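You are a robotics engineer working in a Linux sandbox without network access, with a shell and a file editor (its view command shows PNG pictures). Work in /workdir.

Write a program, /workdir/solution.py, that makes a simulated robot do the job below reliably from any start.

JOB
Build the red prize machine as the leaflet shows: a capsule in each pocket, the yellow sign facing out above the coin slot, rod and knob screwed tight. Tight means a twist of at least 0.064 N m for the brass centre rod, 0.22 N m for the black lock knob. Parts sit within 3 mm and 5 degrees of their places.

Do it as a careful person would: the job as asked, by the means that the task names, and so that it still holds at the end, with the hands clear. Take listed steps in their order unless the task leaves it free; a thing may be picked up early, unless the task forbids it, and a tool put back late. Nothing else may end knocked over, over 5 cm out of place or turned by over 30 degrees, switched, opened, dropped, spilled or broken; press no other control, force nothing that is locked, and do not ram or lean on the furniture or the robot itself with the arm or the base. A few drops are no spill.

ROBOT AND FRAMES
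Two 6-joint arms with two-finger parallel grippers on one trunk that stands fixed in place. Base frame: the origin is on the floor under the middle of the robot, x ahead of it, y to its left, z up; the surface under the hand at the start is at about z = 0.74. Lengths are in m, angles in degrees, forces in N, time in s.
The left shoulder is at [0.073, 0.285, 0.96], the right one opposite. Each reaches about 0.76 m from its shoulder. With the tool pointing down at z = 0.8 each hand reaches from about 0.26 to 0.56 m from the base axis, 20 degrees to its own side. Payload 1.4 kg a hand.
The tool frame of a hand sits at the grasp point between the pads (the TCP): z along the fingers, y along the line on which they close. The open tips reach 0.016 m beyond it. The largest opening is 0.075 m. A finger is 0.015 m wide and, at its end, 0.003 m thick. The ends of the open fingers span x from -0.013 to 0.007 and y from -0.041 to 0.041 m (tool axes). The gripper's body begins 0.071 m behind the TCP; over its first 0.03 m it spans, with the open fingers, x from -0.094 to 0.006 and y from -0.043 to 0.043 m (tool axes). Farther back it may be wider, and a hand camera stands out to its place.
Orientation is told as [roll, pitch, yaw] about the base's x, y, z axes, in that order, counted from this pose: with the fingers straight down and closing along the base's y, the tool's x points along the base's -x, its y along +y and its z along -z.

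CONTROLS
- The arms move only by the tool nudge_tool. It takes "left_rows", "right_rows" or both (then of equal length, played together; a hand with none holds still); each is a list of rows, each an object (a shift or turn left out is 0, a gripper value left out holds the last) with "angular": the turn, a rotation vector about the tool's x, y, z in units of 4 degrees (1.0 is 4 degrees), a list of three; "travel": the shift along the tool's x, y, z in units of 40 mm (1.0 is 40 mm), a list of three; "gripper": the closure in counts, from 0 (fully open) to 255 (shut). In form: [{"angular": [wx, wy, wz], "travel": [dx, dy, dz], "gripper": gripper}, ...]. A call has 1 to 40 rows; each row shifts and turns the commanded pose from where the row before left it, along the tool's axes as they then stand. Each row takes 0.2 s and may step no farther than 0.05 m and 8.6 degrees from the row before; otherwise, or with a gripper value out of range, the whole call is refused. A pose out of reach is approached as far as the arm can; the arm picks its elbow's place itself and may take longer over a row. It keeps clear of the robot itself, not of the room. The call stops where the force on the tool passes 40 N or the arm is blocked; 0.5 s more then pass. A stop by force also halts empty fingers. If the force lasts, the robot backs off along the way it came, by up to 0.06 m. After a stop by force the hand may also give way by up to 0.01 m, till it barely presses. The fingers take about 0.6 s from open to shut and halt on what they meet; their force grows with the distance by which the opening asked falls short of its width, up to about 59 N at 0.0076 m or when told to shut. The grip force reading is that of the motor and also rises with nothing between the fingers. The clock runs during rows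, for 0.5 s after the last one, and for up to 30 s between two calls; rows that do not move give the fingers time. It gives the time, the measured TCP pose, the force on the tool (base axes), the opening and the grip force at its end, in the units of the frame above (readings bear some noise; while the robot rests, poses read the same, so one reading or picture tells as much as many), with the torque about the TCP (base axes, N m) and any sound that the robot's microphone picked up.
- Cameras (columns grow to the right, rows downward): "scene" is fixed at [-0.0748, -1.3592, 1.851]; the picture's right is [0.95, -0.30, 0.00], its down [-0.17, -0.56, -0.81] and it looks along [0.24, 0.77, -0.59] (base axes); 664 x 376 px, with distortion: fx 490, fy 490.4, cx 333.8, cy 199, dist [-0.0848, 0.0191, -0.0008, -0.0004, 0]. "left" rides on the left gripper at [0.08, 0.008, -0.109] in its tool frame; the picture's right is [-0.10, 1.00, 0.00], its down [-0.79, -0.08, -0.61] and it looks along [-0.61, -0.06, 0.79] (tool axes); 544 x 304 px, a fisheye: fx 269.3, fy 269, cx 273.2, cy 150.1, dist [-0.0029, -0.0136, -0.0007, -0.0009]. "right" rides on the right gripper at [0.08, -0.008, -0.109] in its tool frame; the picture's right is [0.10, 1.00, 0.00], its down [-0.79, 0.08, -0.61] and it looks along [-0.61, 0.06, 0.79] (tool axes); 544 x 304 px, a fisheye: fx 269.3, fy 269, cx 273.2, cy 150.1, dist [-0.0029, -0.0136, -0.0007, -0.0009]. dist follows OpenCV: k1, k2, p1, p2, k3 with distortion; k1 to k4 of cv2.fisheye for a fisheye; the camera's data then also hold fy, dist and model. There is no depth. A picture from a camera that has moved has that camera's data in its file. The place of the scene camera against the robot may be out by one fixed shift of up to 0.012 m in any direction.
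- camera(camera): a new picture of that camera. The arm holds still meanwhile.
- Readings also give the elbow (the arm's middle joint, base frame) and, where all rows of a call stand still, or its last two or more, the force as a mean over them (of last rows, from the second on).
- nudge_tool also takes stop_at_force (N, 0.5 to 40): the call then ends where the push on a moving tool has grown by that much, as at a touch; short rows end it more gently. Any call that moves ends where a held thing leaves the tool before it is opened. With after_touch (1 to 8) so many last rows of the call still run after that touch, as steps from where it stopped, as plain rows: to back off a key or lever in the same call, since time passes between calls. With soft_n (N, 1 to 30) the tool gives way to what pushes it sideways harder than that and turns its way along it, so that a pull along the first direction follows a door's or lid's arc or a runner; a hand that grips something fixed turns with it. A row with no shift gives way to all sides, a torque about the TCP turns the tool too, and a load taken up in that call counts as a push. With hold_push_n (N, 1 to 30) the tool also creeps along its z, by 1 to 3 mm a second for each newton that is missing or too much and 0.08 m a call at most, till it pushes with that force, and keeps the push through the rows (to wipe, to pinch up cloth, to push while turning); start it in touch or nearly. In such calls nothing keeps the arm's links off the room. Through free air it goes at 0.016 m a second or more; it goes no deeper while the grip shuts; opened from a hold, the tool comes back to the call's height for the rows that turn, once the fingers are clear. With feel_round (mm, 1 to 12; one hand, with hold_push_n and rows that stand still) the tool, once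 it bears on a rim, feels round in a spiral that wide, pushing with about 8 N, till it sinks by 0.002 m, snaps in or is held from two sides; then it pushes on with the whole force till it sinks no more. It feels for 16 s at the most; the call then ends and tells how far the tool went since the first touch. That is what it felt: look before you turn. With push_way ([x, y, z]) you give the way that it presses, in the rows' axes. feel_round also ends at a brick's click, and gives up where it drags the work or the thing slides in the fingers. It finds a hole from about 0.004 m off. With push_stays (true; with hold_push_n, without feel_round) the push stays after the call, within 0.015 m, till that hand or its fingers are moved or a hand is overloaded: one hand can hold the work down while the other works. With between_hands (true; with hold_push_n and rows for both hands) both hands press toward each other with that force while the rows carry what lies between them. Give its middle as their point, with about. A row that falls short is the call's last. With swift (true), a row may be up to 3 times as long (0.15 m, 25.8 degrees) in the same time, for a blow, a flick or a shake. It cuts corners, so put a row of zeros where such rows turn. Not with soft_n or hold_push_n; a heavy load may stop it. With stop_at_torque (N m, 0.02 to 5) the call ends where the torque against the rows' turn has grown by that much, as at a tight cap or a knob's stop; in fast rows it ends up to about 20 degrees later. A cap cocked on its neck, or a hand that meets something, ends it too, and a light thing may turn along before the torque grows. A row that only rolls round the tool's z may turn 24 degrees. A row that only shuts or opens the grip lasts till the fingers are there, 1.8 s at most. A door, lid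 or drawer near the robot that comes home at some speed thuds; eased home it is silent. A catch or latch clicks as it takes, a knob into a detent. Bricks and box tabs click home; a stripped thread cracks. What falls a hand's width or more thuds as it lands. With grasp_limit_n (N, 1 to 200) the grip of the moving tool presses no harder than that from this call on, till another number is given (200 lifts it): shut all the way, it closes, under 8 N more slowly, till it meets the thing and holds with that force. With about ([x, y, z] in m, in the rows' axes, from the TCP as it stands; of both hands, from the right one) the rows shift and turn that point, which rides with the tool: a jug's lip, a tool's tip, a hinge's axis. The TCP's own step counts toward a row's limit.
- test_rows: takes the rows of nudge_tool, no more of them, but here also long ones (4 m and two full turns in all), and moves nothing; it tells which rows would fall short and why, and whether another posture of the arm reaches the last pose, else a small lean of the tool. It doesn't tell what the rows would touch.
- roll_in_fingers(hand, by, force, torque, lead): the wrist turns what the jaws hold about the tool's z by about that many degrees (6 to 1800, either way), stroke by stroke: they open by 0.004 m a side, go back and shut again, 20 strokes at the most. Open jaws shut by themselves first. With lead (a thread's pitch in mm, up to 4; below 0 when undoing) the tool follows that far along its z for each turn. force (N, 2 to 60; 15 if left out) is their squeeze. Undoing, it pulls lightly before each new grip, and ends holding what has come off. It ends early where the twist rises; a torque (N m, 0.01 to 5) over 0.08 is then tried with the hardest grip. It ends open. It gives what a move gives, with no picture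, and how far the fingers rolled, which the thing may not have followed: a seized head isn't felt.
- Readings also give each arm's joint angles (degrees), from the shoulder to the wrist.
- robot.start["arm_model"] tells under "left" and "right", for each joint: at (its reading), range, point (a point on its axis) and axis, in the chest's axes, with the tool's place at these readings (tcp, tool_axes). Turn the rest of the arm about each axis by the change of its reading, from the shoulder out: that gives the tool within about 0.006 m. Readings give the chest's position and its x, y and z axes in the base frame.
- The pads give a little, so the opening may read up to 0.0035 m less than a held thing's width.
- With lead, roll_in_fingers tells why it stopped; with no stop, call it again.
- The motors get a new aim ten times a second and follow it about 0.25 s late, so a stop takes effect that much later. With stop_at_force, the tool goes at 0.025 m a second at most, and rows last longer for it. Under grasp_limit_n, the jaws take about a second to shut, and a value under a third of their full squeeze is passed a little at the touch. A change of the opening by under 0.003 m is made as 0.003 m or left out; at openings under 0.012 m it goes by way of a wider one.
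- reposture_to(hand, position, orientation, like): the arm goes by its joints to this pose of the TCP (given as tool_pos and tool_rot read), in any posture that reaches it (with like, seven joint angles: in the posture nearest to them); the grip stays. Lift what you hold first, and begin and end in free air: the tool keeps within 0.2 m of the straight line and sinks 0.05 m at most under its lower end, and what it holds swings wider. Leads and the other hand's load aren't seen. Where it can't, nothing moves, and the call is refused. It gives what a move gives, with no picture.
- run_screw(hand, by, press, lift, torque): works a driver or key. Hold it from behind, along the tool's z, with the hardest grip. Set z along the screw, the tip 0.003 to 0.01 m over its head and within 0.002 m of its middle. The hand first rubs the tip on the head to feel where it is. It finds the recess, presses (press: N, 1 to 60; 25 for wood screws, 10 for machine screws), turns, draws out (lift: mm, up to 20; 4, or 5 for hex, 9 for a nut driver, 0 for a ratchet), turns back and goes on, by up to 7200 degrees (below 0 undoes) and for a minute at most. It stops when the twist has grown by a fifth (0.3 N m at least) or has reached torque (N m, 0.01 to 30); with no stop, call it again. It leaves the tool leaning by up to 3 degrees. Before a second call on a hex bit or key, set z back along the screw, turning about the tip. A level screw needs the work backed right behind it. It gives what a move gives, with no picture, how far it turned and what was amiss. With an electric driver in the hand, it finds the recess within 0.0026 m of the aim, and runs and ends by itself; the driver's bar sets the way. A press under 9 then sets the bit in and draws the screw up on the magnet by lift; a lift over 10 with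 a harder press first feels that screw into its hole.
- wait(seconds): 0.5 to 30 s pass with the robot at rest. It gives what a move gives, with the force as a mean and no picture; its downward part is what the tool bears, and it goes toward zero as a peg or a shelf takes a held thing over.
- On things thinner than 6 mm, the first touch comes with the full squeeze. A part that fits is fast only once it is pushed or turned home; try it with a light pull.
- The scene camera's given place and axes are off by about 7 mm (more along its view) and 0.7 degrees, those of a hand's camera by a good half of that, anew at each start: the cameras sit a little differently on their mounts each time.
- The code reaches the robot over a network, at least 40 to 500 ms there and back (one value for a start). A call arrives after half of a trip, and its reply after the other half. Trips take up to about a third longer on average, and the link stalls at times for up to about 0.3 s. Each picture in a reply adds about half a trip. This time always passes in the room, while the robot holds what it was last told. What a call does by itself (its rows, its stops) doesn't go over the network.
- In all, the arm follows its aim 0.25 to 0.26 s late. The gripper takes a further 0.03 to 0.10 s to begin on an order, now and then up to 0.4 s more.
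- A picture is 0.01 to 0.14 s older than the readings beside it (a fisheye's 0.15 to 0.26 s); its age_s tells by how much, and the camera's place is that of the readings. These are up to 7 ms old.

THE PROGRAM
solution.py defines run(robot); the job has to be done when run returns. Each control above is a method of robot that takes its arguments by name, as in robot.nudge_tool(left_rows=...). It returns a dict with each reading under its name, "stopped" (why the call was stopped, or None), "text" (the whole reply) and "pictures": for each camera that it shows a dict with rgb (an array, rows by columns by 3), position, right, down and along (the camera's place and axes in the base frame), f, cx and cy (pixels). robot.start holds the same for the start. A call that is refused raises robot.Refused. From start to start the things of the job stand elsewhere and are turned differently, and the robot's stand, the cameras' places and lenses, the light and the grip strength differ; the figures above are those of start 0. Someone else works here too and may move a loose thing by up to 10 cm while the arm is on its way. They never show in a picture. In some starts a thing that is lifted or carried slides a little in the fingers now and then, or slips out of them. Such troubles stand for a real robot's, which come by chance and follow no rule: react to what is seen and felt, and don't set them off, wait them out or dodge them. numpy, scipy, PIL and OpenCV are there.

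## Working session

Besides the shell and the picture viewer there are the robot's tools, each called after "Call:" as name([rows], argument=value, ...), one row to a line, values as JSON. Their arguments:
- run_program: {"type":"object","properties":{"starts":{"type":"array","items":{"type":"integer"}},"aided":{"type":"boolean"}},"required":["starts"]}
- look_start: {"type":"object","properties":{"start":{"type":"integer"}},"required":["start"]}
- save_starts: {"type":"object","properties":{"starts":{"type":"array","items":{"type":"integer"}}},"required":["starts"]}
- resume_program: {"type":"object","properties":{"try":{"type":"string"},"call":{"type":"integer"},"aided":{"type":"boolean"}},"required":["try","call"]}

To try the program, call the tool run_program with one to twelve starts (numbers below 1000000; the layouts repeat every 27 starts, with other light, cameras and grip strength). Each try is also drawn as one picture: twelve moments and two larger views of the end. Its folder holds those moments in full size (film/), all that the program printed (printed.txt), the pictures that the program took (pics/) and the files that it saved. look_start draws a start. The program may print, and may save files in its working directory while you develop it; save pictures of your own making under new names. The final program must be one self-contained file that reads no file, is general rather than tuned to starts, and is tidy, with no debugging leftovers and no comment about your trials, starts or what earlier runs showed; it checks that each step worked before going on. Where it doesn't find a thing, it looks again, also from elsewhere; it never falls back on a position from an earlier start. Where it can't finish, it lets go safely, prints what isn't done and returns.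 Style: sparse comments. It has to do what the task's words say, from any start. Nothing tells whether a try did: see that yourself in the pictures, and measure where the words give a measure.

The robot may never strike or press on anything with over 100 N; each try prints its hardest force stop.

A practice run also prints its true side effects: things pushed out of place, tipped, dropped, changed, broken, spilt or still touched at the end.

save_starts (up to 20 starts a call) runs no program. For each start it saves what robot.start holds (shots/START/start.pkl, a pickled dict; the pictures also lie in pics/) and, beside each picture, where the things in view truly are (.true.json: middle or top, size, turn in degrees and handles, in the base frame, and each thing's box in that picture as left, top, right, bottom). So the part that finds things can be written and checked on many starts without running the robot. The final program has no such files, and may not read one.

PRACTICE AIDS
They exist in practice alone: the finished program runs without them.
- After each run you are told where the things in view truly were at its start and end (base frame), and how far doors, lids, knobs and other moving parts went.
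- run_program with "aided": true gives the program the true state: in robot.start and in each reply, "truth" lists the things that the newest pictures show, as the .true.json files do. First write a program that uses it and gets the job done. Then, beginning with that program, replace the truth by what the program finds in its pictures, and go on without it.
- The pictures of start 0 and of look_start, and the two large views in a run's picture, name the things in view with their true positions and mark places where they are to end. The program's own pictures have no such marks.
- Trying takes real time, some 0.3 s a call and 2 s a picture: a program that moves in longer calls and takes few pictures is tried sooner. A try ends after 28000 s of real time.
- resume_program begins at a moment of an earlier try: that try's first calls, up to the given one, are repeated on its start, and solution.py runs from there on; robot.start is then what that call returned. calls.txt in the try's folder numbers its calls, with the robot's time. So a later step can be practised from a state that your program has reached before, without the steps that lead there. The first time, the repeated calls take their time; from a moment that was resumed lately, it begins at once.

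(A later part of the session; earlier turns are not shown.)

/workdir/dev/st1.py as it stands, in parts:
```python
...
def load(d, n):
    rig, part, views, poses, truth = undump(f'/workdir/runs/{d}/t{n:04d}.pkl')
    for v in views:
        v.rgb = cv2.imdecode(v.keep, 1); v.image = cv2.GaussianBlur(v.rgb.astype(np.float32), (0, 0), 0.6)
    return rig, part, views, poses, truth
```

Call:
run_program(starts=[229,230,231,232,233,234,235,236,237,238,239,240])

```text
start 229: the program ran to its end; ended at 2331 s after 961 calls; force stops 0; side effects: none; picture: runs/043_start229/film.png
truly, at the start (base frame, m): prize machine base middle [0.564, -0.097, 0.791], turned 86.0 degrees; pocket wheel middle [0.588, 0.111, 0.758], turned 147.0 degrees; yellow capsule middle [0.389, 0.192, 0.76], turned -61.0 degrees; yellow capsule middle [0.412, 0.151, 0.76], turned -61.0 degrees; yellow capsule middle [0.434, 0.11, 0.76], turned -61.0 degrees; yellow capsule middle [0.457, 0.069, 0.76], turned -61.0 degrees; corner post middle [0.46, -0.234, 0.807], turned -90.0 degrees; corner post middle [0.46, -0.27, 0.807], turned -90.0 degrees; corner post middle [0.46, -0.306, 0.807], turned -90.0 degrees; corner post middle [0.46, -0.342, 0.807], turned -90.0 degrees; sign pane middle [0.649, -0.301, 0.795], turned -70.0 degrees; plain pane middle [0.683, -0.289, 0.795], turned -70.0 degrees; plain pane middle [0.717, -0.277, 0.795], turned -70.0 degrees; plain pane middle [0.751, -0.265, 0.795], turned -70.0 degrees; prize machine lid middle [0.494, 0.402, 0.754], turned 87.0 degrees; brass centre rod middle [0.459, -0.378, 0.811], turned -90.0 degrees
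truly, at the end (base frame, m): prize machine base middle [0.431, -0.099, 0.791], turned 86.0 degrees; pocket wheel middle [0.42, -0.098, 0.85], turned 85.0 degrees; yellow capsule middle [0.418, -0.126, 0.848], turned 174.0 degrees; yellow capsule middle [0.422, -0.067, 0.848], turned -4.0 degrees; yellow capsule middle [0.45, -0.1, 0.848], turned -127.0 degrees; corner post middle [0.359, -0.151, 0.87], turned -94.0 degrees; corner post middle [0.367, -0.037, 0.87], turned -94.0 degrees; corner post middle [0.473, -0.159, 0.87], turned -4.0 degrees; corner post middle [0.481, -0.045, 0.87], turned -4.0 degrees; sign pane middle [0.477, -0.102, 0.882], turned 86.0 degrees; plain pane middle [0.363, -0.094, 0.882], turned 86.0 degrees; plain pane middle [0.415, -0.155, 0.882], turned -4.0 degrees; plain pane middle [0.423, -0.041, 0.882], turned -4.0 degrees; prize machine lid middle [0.42, -0.098, 0.94], turned -4.0 degrees; brass centre rod middle [0.42, -0.098, 0.901], turned 56.0 degrees; black lock knob middle [0.42, -0.098, 0.963], turned 161.0 degrees
The rod resists 0.1 N m after 6.0 turns.
The knob resists 0.3 N m after 6.1 turns.
The prize machine is built.

start 230: the program ran to its end; ended at 2288 s after 923 calls; force stops 0; side effects: none; picture: runs/043_start230/film.png
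truly, at the start (base frame, m): prize machine base middle [0.408, -0.048, 0.791], turned -91.0 degrees; pocket wheel middle [0.445, 0.115, 0.758], turned -100.0 degrees; yellow capsule middle [0.317, 0.261, 0.76], turned -96.0 degrees; yellow capsule middle [0.312, 0.215, 0.76], turned -96.0 degrees; yellow capsule middle [0.307, 0.168, 0.76], turned -96.0 degrees; yellow capsule middle [0.302, 0.121, 0.76], turned -96.0 degrees; corner post middle [0.281, -0.223, 0.807], turned -73.0 degrees; corner post middle [0.291, -0.257, 0.807], turned -73.0 degrees; corner post middle [0.301, -0.292, 0.807], turned -73.0 degrees; corner post middle [0.311, -0.326, 0.807], turned -73.0 degrees; sign pane middle [0.452, -0.32, 0.795], turned -76.0 degrees; plain pane middle [0.487, -0.311, 0.795], turned -76.0 degrees; plain pane middle [0.522, -0.303, 0.795], turned -76.0 degrees; plain pane middle [0.557, -0.294, 0.795], turned -76.0 degrees; prize machine lid middle [0.488, 0.294, 0.754], turned -69.0 degrees; brass centre rod middle [0.322, -0.361, 0.811], turned -73.0 degrees
truly, at the end (base frame, m): prize machine base middle [0.384, -0.089, 0.791], turned -14.0 degrees; pocket wheel middle [0.386, -0.078, 0.85], turned 166.0 degrees; yellow capsule middle [0.38, -0.107, 0.848], turned 108.0 degrees; yellow capsule middle [0.357, -0.07, 0.848], turned -163.0 degrees; yellow capsule middle [0.416, -0.086, 0.848], turned 166.0 degrees; yellow capsule middle [0.394, -0.049, 0.848], turned -138.0 degrees; corner post middle [0.318, -0.12, 0.87], turned -104.0 degrees; corner post middle [0.428, -0.147, 0.87], turned -14.0 degrees; corner post middle [0.345, -0.009, 0.87], turned 76.0 degrees; corner post middle [0.455, -0.036, 0.87], turned 76.0 degrees; sign pane middle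 [0.373, -0.134, 0.882], turned -13.0 degrees; plain pane middle [0.4, -0.022, 0.882], turned -14.0 degrees; plain pane middle [0.442, -0.091, 0.882], turned 77.0 degrees; plain pane middle [0.331, -0.065, 0.882], turned 76.0 degrees; prize machine lid middle [0.387, -0.079, 0.94], turned 166.0 degrees; brass centre rod middle [0.386, -0.078, 0.901], turned 52.0 degrees
The rod resists 0.1 N m after 6.0 turns.
The knob resists 0.3 N m after 6.1 turns.
The prize machine is built.

start 231: the program ran to its end; ended at 2851 s after 1039 calls; force stops 0; side effects: none; picture: runs/043_start231/film.png
truly, at the start (base frame, m): prize machine base middle [0.482, 0.081, 0.791], turned 172.0 degrees; pocket wheel middle [0.584, 0.27, 0.758], turned -168.0 degrees; yellow capsule middle [0.435, 0.399, 0.76], turned -95.0 degrees; yellow capsule middle [0.431, 0.352, 0.76], turned -95.0 degrees; yellow capsule middle [0.427, 0.305, 0.76], turned -95.0 degrees; yellow capsule middle [0.423, 0.258, 0.76], turned -95.0 degrees; corner post middle [0.442, -0.082, 0.807], turned -124.0 degrees; corner post middle [0.422, -0.111, 0.807], turned -124.0 degrees; corner post middle [0.401, -0.141, 0.807], turned -124.0 degrees; corner post middle [0.381, -0.171, 0.807], turned -124.0 degrees; sign pane middle [0.574, -0.165, 0.795], turned -78.0 degrees; plain pane middle [0.609, -0.158, 0.795], turned -78.0 degrees; plain pane middle [0.644, -0.15, 0.795], turned -78.0 degrees; plain pane middle [0.68, -0.142, 0.795], turned -78.0 degrees; prize machine lid middle [0.58, 0.445, 0.754], turned 177.0 degrees; brass centre rod middle [0.361, -0.2, 0.811], turned -124.0 degrees
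truly, at the end (base frame, m): prize machine base middle [0.391, 0.046, 0.791], turned -176.0 degrees; pocket wheel middle [0.392, 0.034, 0.85], turned 94.0 degrees; yellow capsule middle [0.391, 0.064, 0.848], turned -116.0 degrees; yellow capsule middle [0.363, 0.033, 0.848], turned -118.0 degrees; yellow capsule middle [0.394, 0.005, 0.848], turned -117.0 degrees; yellow capsule middle [0.421, 0.037, 0.848], turned -86.0 degrees; corner post middle [0.338, -0.026, 0.87], turned -86.0 degrees; corner post middle [0.331, 0.088, 0.87], turned -87.0 degrees; corner post middle [0.452, -0.019, 0.87], turned -177.0 degrees; corner post middle [0.445, 0.095, 0.87], turned -177.0 degrees; sign pane middle [0.388, 0.091, 0.882], turned -176.0 degrees; plain pane middle [0.449, 0.039, 0.882], turned 94.0 degrees; plain pane middle [0.335, 0.031, 0.882], turned 93.0 degrees; plain pane middle [0.395, -0.022, 0.882], turned 3.0 degrees; prize machine lid middle [0.392, 0.035, 0.94], turned 93.0 degrees; brass centre rod middle [0.392, 0.035, 0.901], turned -82.0 degrees
The rod resists 0.1 N m after 6.0 turns.
The knob resists 0.3 N m after 6.2 turns.
The prize machine is built.

start 232: the program ran to its end; ended at 2347 s after 991 calls; force stops 0; side effects: none; picture: runs/043_start232/film.png
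truly, at the start (base frame, m): prize machine base middle [0.497, -0.112, 0.791], turned -83.0 degrees; pocket wheel middle [0.448, 0.123, 0.758], turned 32.0 degrees; yellow capsule middle [0.282, 0.155, 0.76], turned -107.0 degrees; yellow capsule middle [0.268, 0.11, 0.76], turned -107.0 degrees; yellow capsule middle [0.254, 0.065, 0.76], turned -107.0 degrees; yellow capsule middle [0.24, 0.02, 0.76], turned -107.0 degrees; corner post middle [0.35, -0.154, 0.807], turned -117.0 degrees; corner post middle [0.333, -0.186, 0.807], turned -117.0 degrees; corner post middle [0.317, -0.218, 0.807], turned -117.0 degrees; corner post middle [0.3, -0.25, 0.807], turned -117.0 degrees; sign pane middle [0.512, -0.31, 0.795], turned -73.0 degrees; plain pane middle [0.546, -0.3, 0.795], turned -73.0 degrees; plain pane middle [0.581, -0.289, 0.795], turned -73.0 degrees; plain pane middle [0.615, -0.279, 0.795], turned -73.0 degrees; prize machine lid middle [0.495, 0.288, 0.754], turned -84.0 degrees; brass centre rod middle [0.284, -0.282, 0.811], turned -117.0 degrees
truly, at the end (base frame, m): prize machine base middle [0.387, -0.025, 0.791], turned 87.0 degrees; pocket wheel middle [0.376, -0.024, 0.85], turned -3.0 degrees; yellow capsule middle [0.346, -0.023, 0.848], turned 177.0 degrees; yellow capsule middle [0.375, -0.052, 0.848], turned -126.0 degrees; yellow capsule middle [0.405, -0.024, 0.848], turned -124.0 degrees; yellow capsule middle [0.378, 0.006, 0.848], turned -125.0 degrees; corner post middle [0.316, -0.078, 0.87], turned -93.0 degrees; corner post middle [0.323, 0.037, 0.87], turned -93.0 degrees; corner post middle [0.43, -0.084, 0.87], turned 177.0 degrees; corner post middle [0.437, 0.03, 0.87], turned -94.0 degrees; sign pane middle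 [0.434, -0.027, 0.882], turned 87.0 degrees; plain pane middle [0.38, 0.033, 0.882], turned -3.0 degrees; plain pane middle [0.319, -0.02, 0.882], turned 86.0 degrees; plain pane middle [0.373, -0.081, 0.882], turned -3.0 degrees; prize machine lid middle [0.377, -0.024, 0.94], turned 176.0 degrees; brass centre rod middle [0.376, -0.024, 0.901], turned 31.0 degrees
The rod resists 0.1 N m after 6.0 turns.
The knob resists 0.3 N m after 6.1 turns.
The prize machine is built.

start 233: the program ran to its end; ended at 2890 s after 1038 calls; force stops 0; side effects: none; picture: runs/043_start233/film.png
truly, at the start (base frame, m): prize machine base middle [0.441, -0.103, 0.791], turned 166.0 degrees; pocket wheel middle [0.539, 0.078, 0.758], turned -32.0 degrees; yellow capsule middle [0.397, 0.206, 0.76], turned -81.0 degrees; yellow capsule middle [0.404, 0.16, 0.76], turned -81.0 degrees; yellow capsule middle [0.411, 0.113, 0.76], turned -81.0 degrees; yellow capsule middle [0.418, 0.067, 0.76], turned -81.0 degrees; corner post middle [0.408, -0.304, 0.807], turned -78.0 degrees; corner post middle [0.416, -0.339, 0.807], turned -78.0 degrees; corner post middle [0.423, -0.374, 0.807], turned -78.0 degrees; corner post middle [0.431, -0.41, 0.807], turned -78.0 degrees; sign pane middle [0.602, -0.276, 0.795], turned -93.0 degrees; plain pane middle [0.638, -0.278, 0.795], turned -93.0 degrees; plain pane middle [0.674, -0.281, 0.795], turned -93.0 degrees; plain pane middle [0.709, -0.283, 0.795], turned -93.0 degrees; prize machine lid middle [0.597, 0.284, 0.754], turned -107.0 degrees; brass centre rod middle [0.438, -0.445, 0.811], turned -78.0 degrees
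truly, at the end (base frame, m): prize machine base middle [0.453, -0.12, 0.791], turned 66.0 degrees; pocket wheel middle [0.443, -0.116, 0.85], turned -114.0 degrees; yellow capsule middle [0.43, -0.142, 0.848], turned 121.0 degrees; yellow capsule middle [0.416, -0.103, 0.848], turned -25.0 degrees; yellow capsule middle [0.47, -0.129, 0.848], turned -146.0 degrees; yellow capsule middle [0.455, -0.088, 0.848], turned -82.0 degrees; corner post middle [0.368, -0.145, 0.87], turned -23.0 degrees; corner post middle [0.472, -0.191, 0.87], turned -23.0 degrees; corner post middle [0.413, -0.041, 0.87], turned 66.0 degrees; corner post middle [0.518, -0.086, 0.87], turned 66.0 degrees; sign pane middle [0.495, -0.139, 0.882], turned 66.0 degrees; plain pane middle [0.465, -0.063, 0.882], turned 156.0 degrees; plain pane middle [0.42, -0.168, 0.882], turned 156.0 degrees; plain pane middle [0.391, -0.092, 0.882], turned -114.0 degrees; prize machine lid middle [0.443, -0.116, 0.94], turned 156.0 degrees; brass centre rod middle [0.443, -0.116, 0.901], turned 69.0 degrees
The rod resists 0.1 N m after 6.0 turns.
The knob resists 0.3 N m after 6.1 turns.
The prize machine is built.

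start 234: the program ran to its end; ended at 2616 s after 1157 calls; force stops 0; side effects: none; picture: runs/043_start234/film.png
truly, at the start (base frame, m): prize machine base middle [0.452, -0.007, 0.791], turned 75.0 degrees; pocket wheel middle [0.654, -0.029, 0.758], turned 76.0 degrees; yellow capsule middle [0.441, 0.265, 0.76], turned -116.0 degrees; yellow capsule middle [0.42, 0.222, 0.76], turned -116.0 degrees; yellow capsule middle [0.4, 0.18, 0.76], turned -116.0 degrees; yellow capsule middle [0.38, 0.138, 0.76], turned -116.0 degrees; corner post middle [0.438, -0.18, 0.807], turned -89.0 degrees; corner post middle [0.439, -0.216, 0.807], turned -89.0 degrees; corner post middle [0.44, -0.252, 0.807], turned -89.0 degrees; corner post middle [0.441, -0.288, 0.807], turned -89.0 degrees; sign pane middle [0.582, -0.18, 0.795], turned -118.0 degrees; plain pane middle [0.614, -0.197, 0.795], turned -118.0 degrees; plain pane middle [0.645, -0.214, 0.795], turned -118.0 degrees; plain pane middle [0.677, -0.231, 0.795], turned -118.0 degrees; prize machine lid middle [0.619, 0.421, 0.754], turned -74.0 degrees; brass centre rod middle [0.441, -0.324, 0.811], turned -89.0 degrees
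truly, at the end (base frame, m): prize machine base middle [0.414, -0.045, 0.791], turned 176.0 degrees; pocket wheel middle [0.413, -0.057, 0.85], turned 85.0 degrees; yellow capsule middle [0.443, -0.06, 0.848], turned 144.0 degrees; yellow capsule middle [0.411, -0.086, 0.848], turned 115.0 degrees; yellow capsule middle [0.415, -0.028, 0.848], turned -126.0 degrees; corner post middle [0.352, -0.109, 0.87], turned -94.0 degrees; corner post middle [0.361, 0.005, 0.87], turned -94.0 degrees; corner post middle [0.466, -0.117, 0.87], turned -4.0 degrees; corner post middle [0.474, -0.004, 0.87], turned -94.0 degrees; sign pane middle [0.417, 0.0, 0.882], turned 175.0 degrees; plain pane middle [0.47, -0.06, 0.882], turned -95.0 degrees; plain pane middle [0.409, -0.113, 0.882], turned 175.0 degrees; plain pane middle [0.357, -0.052, 0.882], turned -94.0 degrees; prize machine lid middle [0.414, -0.057, 0.94], turned -94.0 degrees; brass centre rod middle [0.413, -0.056, 0.901], turned 61.0 degrees; black lock knob middle [0.413, -0.056, 0.963], turned -176.0 degrees
The rod resists 0.1 N m after 6.0 turns.
The knob resists 0.3 N m after 6.1 turns.
The prize machine is built.

start 235: the program ran to its end; ended at 2477 s after 933 calls; force stops 0; side effects: none; picture: runs/043_start235/film.png
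truly, at the start (base frame, m): prize machine base middle [0.465, -0.042, 0.791], turned 97.0 degrees; pocket wheel middle [0.536, 0.115, 0.758], turned -160.0 degrees; yellow capsule middle [0.392, 0.305, 0.76], turned -125.0 degrees; yellow capsule middle [0.364, 0.267, 0.76], turned -125.0 degrees; yellow capsule middle [0.337, 0.229, 0.76], turned -125.0 degrees; yellow capsule middle [0.31, 0.191, 0.76], turned -125.0 degrees; corner post middle [0.304, -0.194, 0.807], turned -74.0 degrees; corner post middle [0.314, -0.229, 0.807], turned -74.0 degrees; corner post middle [0.325, -0.263, 0.807], turned -74.0 degrees; corner post middle [0.335, -0.298, 0.807], turned -74.0 degrees; sign pane middle [0.454, -0.238, 0.795], turned -109.0 degrees; plain pane middle [0.489, -0.25, 0.795], turned -109.0 degrees; plain pane middle [0.523, -0.261, 0.795], turned -109.0 degrees; plain pane middle [0.557, -0.273, 0.795], turned -109.0 degrees; prize machine lid middle [0.555, 0.338, 0.754], turned -14.0 degrees; brass centre rod middle [0.345, -0.333, 0.811], turned -74.0 degrees
truly, at the end (base frame, m): prize machine base middle [0.351, -0.039, 0.791], turned 177.0 degrees; pocket wheel middle [0.35, -0.05, 0.85], turned 177.0 degrees; yellow capsule middle [0.321, -0.047, 0.848], turned -124.0 degrees; yellow capsule middle [0.349, -0.08, 0.848], turned 117.0 degrees; yellow capsule middle [0.38, -0.051, 0.848], turned 147.0 degrees; yellow capsule middle [0.352, -0.021, 0.848], turned -126.0 degrees; corner post middle [0.29, -0.103, 0.87], turned -93.0 degrees; corner post middle [0.297, 0.011, 0.87], turned 87.0 degrees; corner post middle [0.404, -0.11, 0.87], turned -4.0 degrees; corner post middle [0.41, 0.004, 0.87], turned -4.0 degrees; sign pane middle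 [0.354, 0.008, 0.882], turned 177.0 degrees; plain pane middle [0.407, -0.053, 0.882], turned -93.0 degrees; plain pane middle [0.293, -0.046, 0.882], turned -94.0 degrees; plain pane middle [0.346, -0.106, 0.882], turned 176.0 degrees; prize machine lid middle [0.351, -0.05, 0.94], turned -93.0 degrees; brass centre rod middle [0.35, -0.05, 0.901], turned 91.0 degrees
The rod resists 0.1 N m after 6.0 turns.
The knob resists 0.3 N m after 6.1 turns.
The prize machine is built.

start 236: the program ran to its end; ended at 2175 s after 860 calls; force stops 0; side effects: none; picture: runs/043_start236/film.png
truly, at the start (base frame, m): prize machine base middle [0.318, -0.043, 0.791], turned -72.0 degrees; pocket wheel middle [0.557, 0.107, 0.758], turned 104.0 degrees; yellow capsule middle [0.422, 0.25, 0.76], turned -99.0 degrees; yellow capsule middle [0.415, 0.204, 0.76], turned -99.0 degrees; yellow capsule middle [0.408, 0.157, 0.76], turned -99.0 degrees; yellow capsule middle [0.401, 0.111, 0.76], turned -99.0 degrees; corner post middle [0.322, -0.218, 0.807], turned -69.0 degrees; corner post middle [0.335, -0.252, 0.807], turned -69.0 degrees; corner post middle [0.348, -0.285, 0.807], turned -69.0 degrees; corner post middle [0.361, -0.319, 0.807], turned -69.0 degrees; sign pane middle [0.467, -0.207, 0.795], turned -102.0 degrees; plain pane middle [0.502, -0.215, 0.795], turned -102.0 degrees; plain pane middle [0.538, -0.222, 0.795], turned -102.0 degrees; plain pane middle [0.573, -0.229, 0.795], turned -102.0 degrees; prize machine lid middle [0.474, 0.4, 0.754], turned 144.0 degrees; brass centre rod middle [0.374, -0.353, 0.811], turned -69.0 degrees
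truly, at the end (base frame, m): prize machine base middle [0.333, -0.052, 0.791], turned -91.0 degrees; pocket wheel middle [0.344, -0.051, 0.85], turned -1.0 degrees; yellow capsule middle [0.344, -0.022, 0.848], turned -133.0 degrees; yellow capsule middle [0.315, -0.052, 0.848], turned -121.0 degrees; yellow capsule middle [0.345, -0.081, 0.848], turned -90.0 degrees; yellow capsule middle [0.374, -0.052, 0.848], turned -149.0 degrees; corner post middle [0.286, -0.108, 0.87], turned -90.0 degrees; corner post middle [0.287, 0.006, 0.87], turned 89.0 degrees; corner post middle [0.4, -0.109, 0.87], turned -1.0 degrees; corner post middle [0.402, 0.005, 0.87], turned -1.0 degrees; sign pane middle [0.286, -0.05, 0.882], turned -91.0 degrees; plain pane middle [0.401, -0.052, 0.882], turned -91.0 degrees; plain pane middle [0.342, -0.109, 0.882], turned 179.0 degrees; plain pane middle [0.344, 0.005, 0.882], turned 179.0 degrees; prize machine lid middle [0.343, -0.052, 0.94], turned -1.0 degrees; brass centre rod middle [0.344, -0.052, 0.901], turned 88.0 degrees
The rod resists 0.1 N m after 6.0 turns.
The knob resists 0.3 N m after 6.2 turns.
The prize machine is built.

start 237: the program ran to its end; ended at 2427 s after 954 calls; force stops 0; side effects: none; picture: runs/043_start237/film.png
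truly, at the start (base frame, m): prize machine base middle [0.53, 0.026, 0.791], turned -172.0 degrees; pocket wheel middle [0.529, 0.202, 0.758], turned 44.0 degrees; yellow capsule middle [0.305, 0.232, 0.76], turned -70.0 degrees; yellow capsule middle [0.322, 0.188, 0.76], turned -70.0 degrees; yellow capsule middle [0.338, 0.144, 0.76], turned -70.0 degrees; yellow capsule middle [0.354, 0.1, 0.76], turned -70.0 degrees; corner post middle [0.294, -0.014, 0.807], turned -55.0 degrees; corner post middle [0.314, -0.044, 0.807], turned -55.0 degrees; corner post middle [0.335, -0.073, 0.807], turned -55.0 degrees; corner post middle [0.355, -0.103, 0.807], turned -55.0 degrees; sign pane middle [0.475, -0.225, 0.795], turned -76.0 degrees; plain pane middle [0.51, -0.217, 0.795], turned -76.0 degrees; plain pane middle [0.545, -0.208, 0.795], turned -76.0 degrees; plain pane middle [0.58, -0.2, 0.795], turned -76.0 degrees; prize machine lid middle [0.501, 0.482, 0.754], turned -148.0 degrees; brass centre rod middle [0.376, -0.132, 0.811], turned -55.0 degrees
truly, at the end (base frame, m): prize machine base middle [0.495, -0.029, 0.791], turned 168.0 degrees; pocket wheel middle [0.493, -0.039, 0.85], turned -12.0 degrees; yellow capsule middle [0.498, -0.011, 0.848], turned -71.0 degrees; yellow capsule middle [0.52, -0.046, 0.848], turned -132.0 degrees; yellow capsule middle [0.486, -0.068, 0.848], turned -46.0 degrees; yellow capsule middle [0.463, -0.034, 0.848], turned -102.0 degrees; corner post middle [0.425, -0.084, 0.87], turned -102.0 degrees; corner post middle [0.449, 0.028, 0.87], turned -12.0 degrees; corner post middle [0.537, -0.107, 0.87], turned 168.0 degrees; corner post middle [0.56, 0.004, 0.87], turned -12.0 degrees; sign pane middle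 [0.504, 0.016, 0.882], turned 168.0 degrees; plain pane middle [0.549, -0.052, 0.882], turned -102.0 degrees; plain pane middle [0.437, -0.028, 0.882], turned -102.0 degrees; plain pane middle [0.481, -0.095, 0.882], turned 168.0 degrees; prize machine lid middle [0.493, -0.04, 0.94], turned 78.0 degrees; brass centre rod middle [0.493, -0.04, 0.901], turned -97.0 degrees
The rod resists 0.1 N m after 6.0 turns.
The knob resists 0.3 N m after 6.1 turns.
The prize machine is built.

start 238: the program ran to its end; ended at 2728 s after 1091 calls; force stops 0; side effects: none; picture: runs/043_start238/film.png
truly, at the start (base frame, m): prize machine base middle [0.574, -0.063, 0.791], turned 97.0 degrees; pocket wheel middle [0.537, 0.142, 0.758], turned -73.0 degrees; yellow capsule middle [0.384, 0.12, 0.76], turned -118.0 degrees; yellow capsule middle [0.362, 0.079, 0.76], turned -118.0 degrees; yellow capsule middle [0.34, 0.037, 0.76], turned -118.0 degrees; yellow capsule middle [0.317, -0.004, 0.76], turned -118.0 degrees; corner post middle [0.288, -0.189, 0.807], turned -62.0 degrees; corner post middle [0.305, -0.221, 0.807], turned -62.0 degrees; corner post middle [0.322, -0.253, 0.807], turned -62.0 degrees; corner post middle [0.339, -0.284, 0.807], turned -62.0 degrees; sign pane middle [0.591, -0.223, 0.795], turned -126.0 degrees; plain pane middle [0.62, -0.244, 0.795], turned -126.0 degrees; plain pane middle [0.649, -0.266, 0.795], turned -126.0 degrees; plain pane middle [0.678, -0.287, 0.795], turned -126.0 degrees; prize machine lid middle [0.505, 0.368, 0.754], turned 170.0 degrees; brass centre rod middle [0.356, -0.316, 0.811], turned -62.0 degrees
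truly, at the end (base frame, m): prize machine base middle [0.423, -0.096, 0.791], turned 155.0 degrees; pocket wheel middle [0.418, -0.106, 0.85], turned -115.0 degrees; yellow capsule middle [0.391, -0.094, 0.848], turned 157.0 degrees; yellow capsule middle [0.406, -0.133, 0.848], turned -115.0 degrees; yellow capsule middle [0.445, -0.118, 0.848], turned -114.0 degrees; yellow capsule middle [0.429, -0.079, 0.848], turned -115.0 degrees; corner post middle [0.343, -0.134, 0.87], turned -25.0 degrees; corner post middle [0.447, -0.182, 0.87], turned -25.0 degrees; corner post middle [0.39, -0.03, 0.87], turned 65.0 degrees; corner post middle [0.494, -0.078, 0.87], turned 66.0 degrees; sign pane middle [0.442, -0.054, 0.882], turned 155.0 degrees; plain pane middle [0.395, -0.158, 0.882], turned 156.0 degrees; plain pane middle [0.367, -0.082, 0.882], turned -114.0 degrees; plain pane middle [0.47, -0.13, 0.882], turned -114.0 degrees; prize machine lid middle [0.418, -0.107, 0.94], turned 65.0 degrees; brass centre rod middle [0.418, -0.106, 0.901], turned 73.0 degrees
The rod resists 0.1 N m after 6.0 turns.
The knob resists 0.3 N m after 6.1 turns.
The prize machine is built.

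start 239: the program ran to its end; ended at 2290 s after 899 calls; force stops 0; side effects: none; picture: runs/043_start239/film.png
truly, at the start (base frame, m): prize machine base middle [0.346, 0.043, 0.791], turned -105.0 degrees; pocket wheel middle [0.551, 0.088, 0.758], turned 99.0 degrees; yellow capsule middle [0.347, 0.319, 0.76], turned -106.0 degrees; yellow capsule middle [0.334, 0.274, 0.76], turned -106.0 degrees; yellow capsule middle [0.321, 0.229, 0.76], turned -106.0 degrees; yellow capsule middle [0.307, 0.184, 0.76], turned -106.0 degrees; corner post middle [0.309, -0.086, 0.807], turned -85.0 degrees; corner post middle [0.312, -0.122, 0.807], turned -85.0 degrees; corner post middle [0.315, -0.158, 0.807], turned -85.0 degrees; corner post middle [0.317, -0.194, 0.807], turned -85.0 degrees; sign pane middle [0.414, -0.217, 0.795], turned -77.0 degrees; plain pane middle [0.449, -0.208, 0.795], turned -77.0 degrees; plain pane middle [0.484, -0.2, 0.795], turned -77.0 degrees; plain pane middle [0.519, -0.192, 0.795], turned -77.0 degrees; prize machine lid middle [0.551, 0.403, 0.754], turned -32.0 degrees; brass centre rod middle [0.32, -0.23, 0.811], turned -85.0 degrees
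truly, at the end (base frame, m): prize machine base middle [0.345, 0.035, 0.791], turned 175.0 degrees; pocket wheel middle [0.344, 0.024, 0.85], turned 85.0 degrees; yellow capsule middle [0.347, 0.053, 0.848], turned -126.0 degrees; yellow capsule middle [0.315, 0.027, 0.848], turned -97.0 degrees; yellow capsule middle [0.374, 0.021, 0.848], turned -94.0 degrees; yellow capsule middle [0.342, -0.006, 0.848], turned -95.0 degrees; corner post middle [0.282, -0.028, 0.87], turned -95.0 degrees; corner post middle [0.396, -0.038, 0.87], turned -5.0 degrees; corner post middle [0.292, 0.086, 0.87], turned -95.0 degrees; corner post middle [0.406, 0.076, 0.87], turned -95.0 degrees; sign pane middle [0.349, 0.081, 0.882], turned 175.0 degrees; plain pane middle [0.401, 0.019, 0.882], turned -95.0 degrees; plain pane middle [0.339, -0.033, 0.882], turned -5.0 degrees; plain pane middle [0.287, 0.029, 0.882], turned -95.0 degrees; prize machine lid middle [0.345, 0.025, 0.94], turned -95.0 degrees; brass centre rod middle [0.344, 0.024, 0.901], turned 85.0 degrees
The rod resists 0.1 N m after 6.0 turns.
The knob resists 0.3 N m after 6.1 turns.
The prize machine is built.

start 240: the program ran to its end; ended at 2319 s after 926 calls; force stops 0; side effects: none; picture: runs/043_start240/film.png
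truly, at the start (base frame, m): prize machine base middle [0.366, 0.006, 0.791], turned -82.0 degrees; pocket wheel middle [0.328, 0.208, 0.758], turned -26.0 degrees; yellow capsule middle [0.534, 0.29, 0.76], turned -118.0 degrees; yellow capsule middle [0.512, 0.249, 0.76], turned -118.0 degrees; yellow capsule middle [0.489, 0.207, 0.76], turned -118.0 degrees; yellow capsule middle [0.467, 0.166, 0.76], turned -118.0 degrees; corner post middle [0.368, -0.124, 0.807], turned -107.0 degrees; corner post middle [0.358, -0.158, 0.807], turned -107.0 degrees; corner post middle [0.348, -0.193, 0.807], turned -107.0 degrees; corner post middle [0.337, -0.227, 0.807], turned -107.0 degrees; sign pane middle [0.515, -0.175, 0.795], turned -69.0 degrees; plain pane middle [0.548, -0.162, 0.795], turned -69.0 degrees; plain pane middle [0.582, -0.149, 0.795], turned -69.0 degrees; plain pane middle [0.615, -0.136, 0.795], turned -69.0 degrees; prize machine lid middle [0.505, 0.484, 0.754], turned -60.0 degrees; brass centre rod middle [0.327, -0.262, 0.811], turned -107.0 degrees
truly, at the end (base frame, m): prize machine base middle [0.337, 0.003, 0.791], turned -2.0 degrees; pocket wheel middle [0.337, 0.015, 0.85], turned -2.0 degrees; yellow capsule middle [0.338, 0.044, 0.848], turned -153.0 degrees; yellow capsule middle [0.308, 0.015, 0.848], turned -150.0 degrees; yellow capsule middle [0.336, -0.016, 0.848], turned -122.0 degrees; yellow capsule middle [0.366, 0.013, 0.848], turned -122.0 degrees; corner post middle [0.278, -0.041, 0.87], turned -92.0 degrees; corner post middle [0.392, -0.044, 0.87], turned 178.0 degrees; corner post middle [0.282, 0.073, 0.87], turned -92.0 degrees; corner post middle [0.396, 0.07, 0.87], turned -92.0 degrees; sign pane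 middle [0.335, -0.042, 0.882], turned -2.0 degrees; plain pane middle [0.394, 0.013, 0.882], turned 88.0 degrees; plain pane middle [0.28, 0.016, 0.882], turned 88.0 degrees; plain pane middle [0.339, 0.072, 0.882], turned -2.0 degrees; prize machine lid middle [0.336, 0.014, 0.94], turned -2.0 degrees; brass centre rod middle [0.337, 0.014, 0.901], turned -88.0 degrees
The rod resists 0.1 N m after 6.0 turns.
The knob resists 0.3 N m after 6.1 turns.
The prize machine is built.
```

```bash
cd /workdir; cmp solution.py dev/final_043.py && cmp solution.py runs/043_start240/solution.py && echo same; cat dev/endpics.py; python3 dev/endpics.py 043; ls runs/043_start229/film
```

```text
same
import sys, glob, cv2, numpy as np
run = sys.argv[1]
tiles = []
for d in sorted(glob.glob(f'/workdir/runs/{run}_start*')):
    fs = sorted(glob.glob(d + '/pics/*.png'), key=lambda f: int(f.split('/')[-1].split('_')[0]))[-2:]
    for f in fs:
        im = cv2.imread(f)
        b, g, r = np.moveaxis(im.astype(float), -1, 0)
        m = ((r - np.maximum(g, b)) / (r + 25) > 0.35) & (g - b < 0.45 * (r - b))
        n, lab, st, cen = cv2.connectedComponentsWithStats(m.astype(np.uint8))
        c = cen[1 + st[1:, 4].argmax()] if n > 1 else (272, 152)
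        x0, y0 = int(np.clip(c[0] - 130, 0, 544 - 260)), int(np.clip(c[1] - 120, 0, 304 - 240))
        t = im[y0:y0 + 240, x0:x0 + 260].copy()
        cv2.putText(t, d.split('start')[-1] + ' ' + f.split('/')[-1][:-4], (3, 14), 0, 0.5, (0, 255, 0), 1)
        tiles.append(t)
while len(tiles) % 6: tiles.append(tiles[0] * 0)
cv2.imwrite('/tmp/end.png', np.vstack([np.hstack(tiles[i:i + 6]) for i in range(0, len(tiles), 6)]))
00_0s.png
01_72s.png
02_144s.png
03_200s.png
04_327s.png
05_527s.png
06_818s.png
07_1075s.png
08_1331s.png
09_1556s.png
10_1923s.png
11_2331s.png
```

View /tmp/end.png

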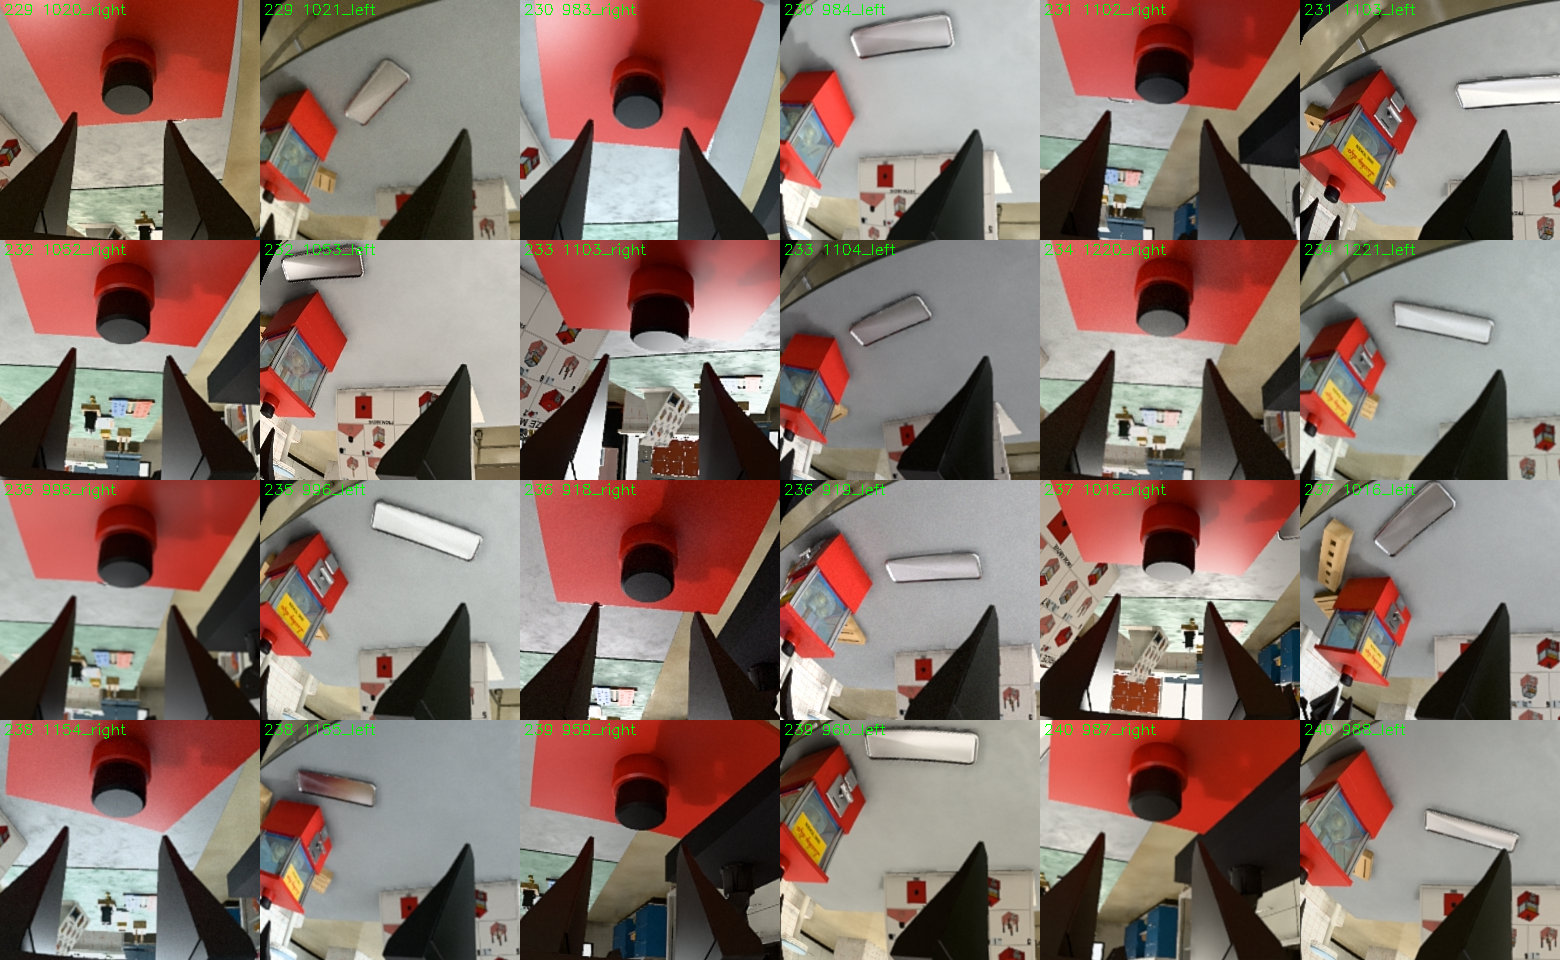

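```bash
cd /workdir; python3 - <<'E'
import glob, json, cv2, numpy as np
rows=[]
for s,c in ((229,(0.42,-0.098,0.85)),(234,(0.413,-0.057,0.85))):
    fs=sorted(glob.glob(f'runs/043_start{s}/pics/*.png'), key=lambda f:int(f.split('/')[-1].split('_')[0]))
    cand=[]
    for f in fs[int(len(fs)*0.52):int(len(fs)*0.7)]:
        j=json.load(open(f[:-4]+'.json'))
        d=np.array(c)-j['position']; n=np.linalg.norm(d)
        cand.append((d@np.array(j['along'])/n*2-d[2]/n-n,f))
    pick=sorted([f for _,f in sorted(cand)[::-1][:8:4]])
    tiles=[]
    for f in pick:
        im=cv2.imread(f); cv2.putText(im,f'{s} '+f.split('/')[-1],(30,18),0,0.6,(0,255,0),2); tiles.append(im)
    rows.append(np.hstack(tiles))
cv2.imwrite('/tmp/caps.png',np.vstack(rows))
E
sed -n 1,30p solution.py; echo ...; grep -n "open(\|pickle\|truth\|imwrite\|print(" solution.py; grep -n "#" solution.py | grep -v "# ------"; grep -n "GREY\|SHADOW" solution.py; grep -il "thud\|left the tool" runs/043_*/calls.txt runs/043_*/printed.txt; head -3 runs/043_start231/calls.txt
```

```text
"""Builds the prize machine: wheel, capsules, rod, posts, panes, lid, knob.

Each arm is calibrated from pictures of the base. Parts are found and followed by fitting
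their edges in the hand cameras' pictures, on the table, in the fingers and on the machine.
"""
import itertools
import math
import os
from collections import namedtuple
from contextlib import suppress

os.environ.setdefault("OPENBLAS_NUM_THREADS", "1")

import cv2
import numpy as np
from scipy.sparse import coo_matrix
from scipy.sparse.csgraph import dijkstra
from scipy.spatial.transform import Rotation

DEG = math.pi / 180
TABLE = 0.74
UP = np.array([0.0, 0.0, 1.0])
HANDS = ("left", "right")


class Trouble(Exception):
    """A step did not work."""


# ---------------------------------------------------------------- poses
...
2034:        print(f"The {part.name} resists {torque} N m after {turned:.1f} turns.")
2491:        print("The prize machine is built.")
2493:        print(f"Stopped: {trouble}. Not done: {', '.join(step.__name__ for step in steps)}.")
422:                hidden |= solid.hides(eye, points, 0.0007)  # seen edge on, a pane is a mirror
663:GREY, SHADOW, WHITE, DARK, BLACK, RED, WOOD, YELLOW, GOLD, BLUE, DIMNESS, GROOVES = range(12)
1 3.2 s nudge_tool
2 5.2 s nudge_tool
3 5.5 s camera
```

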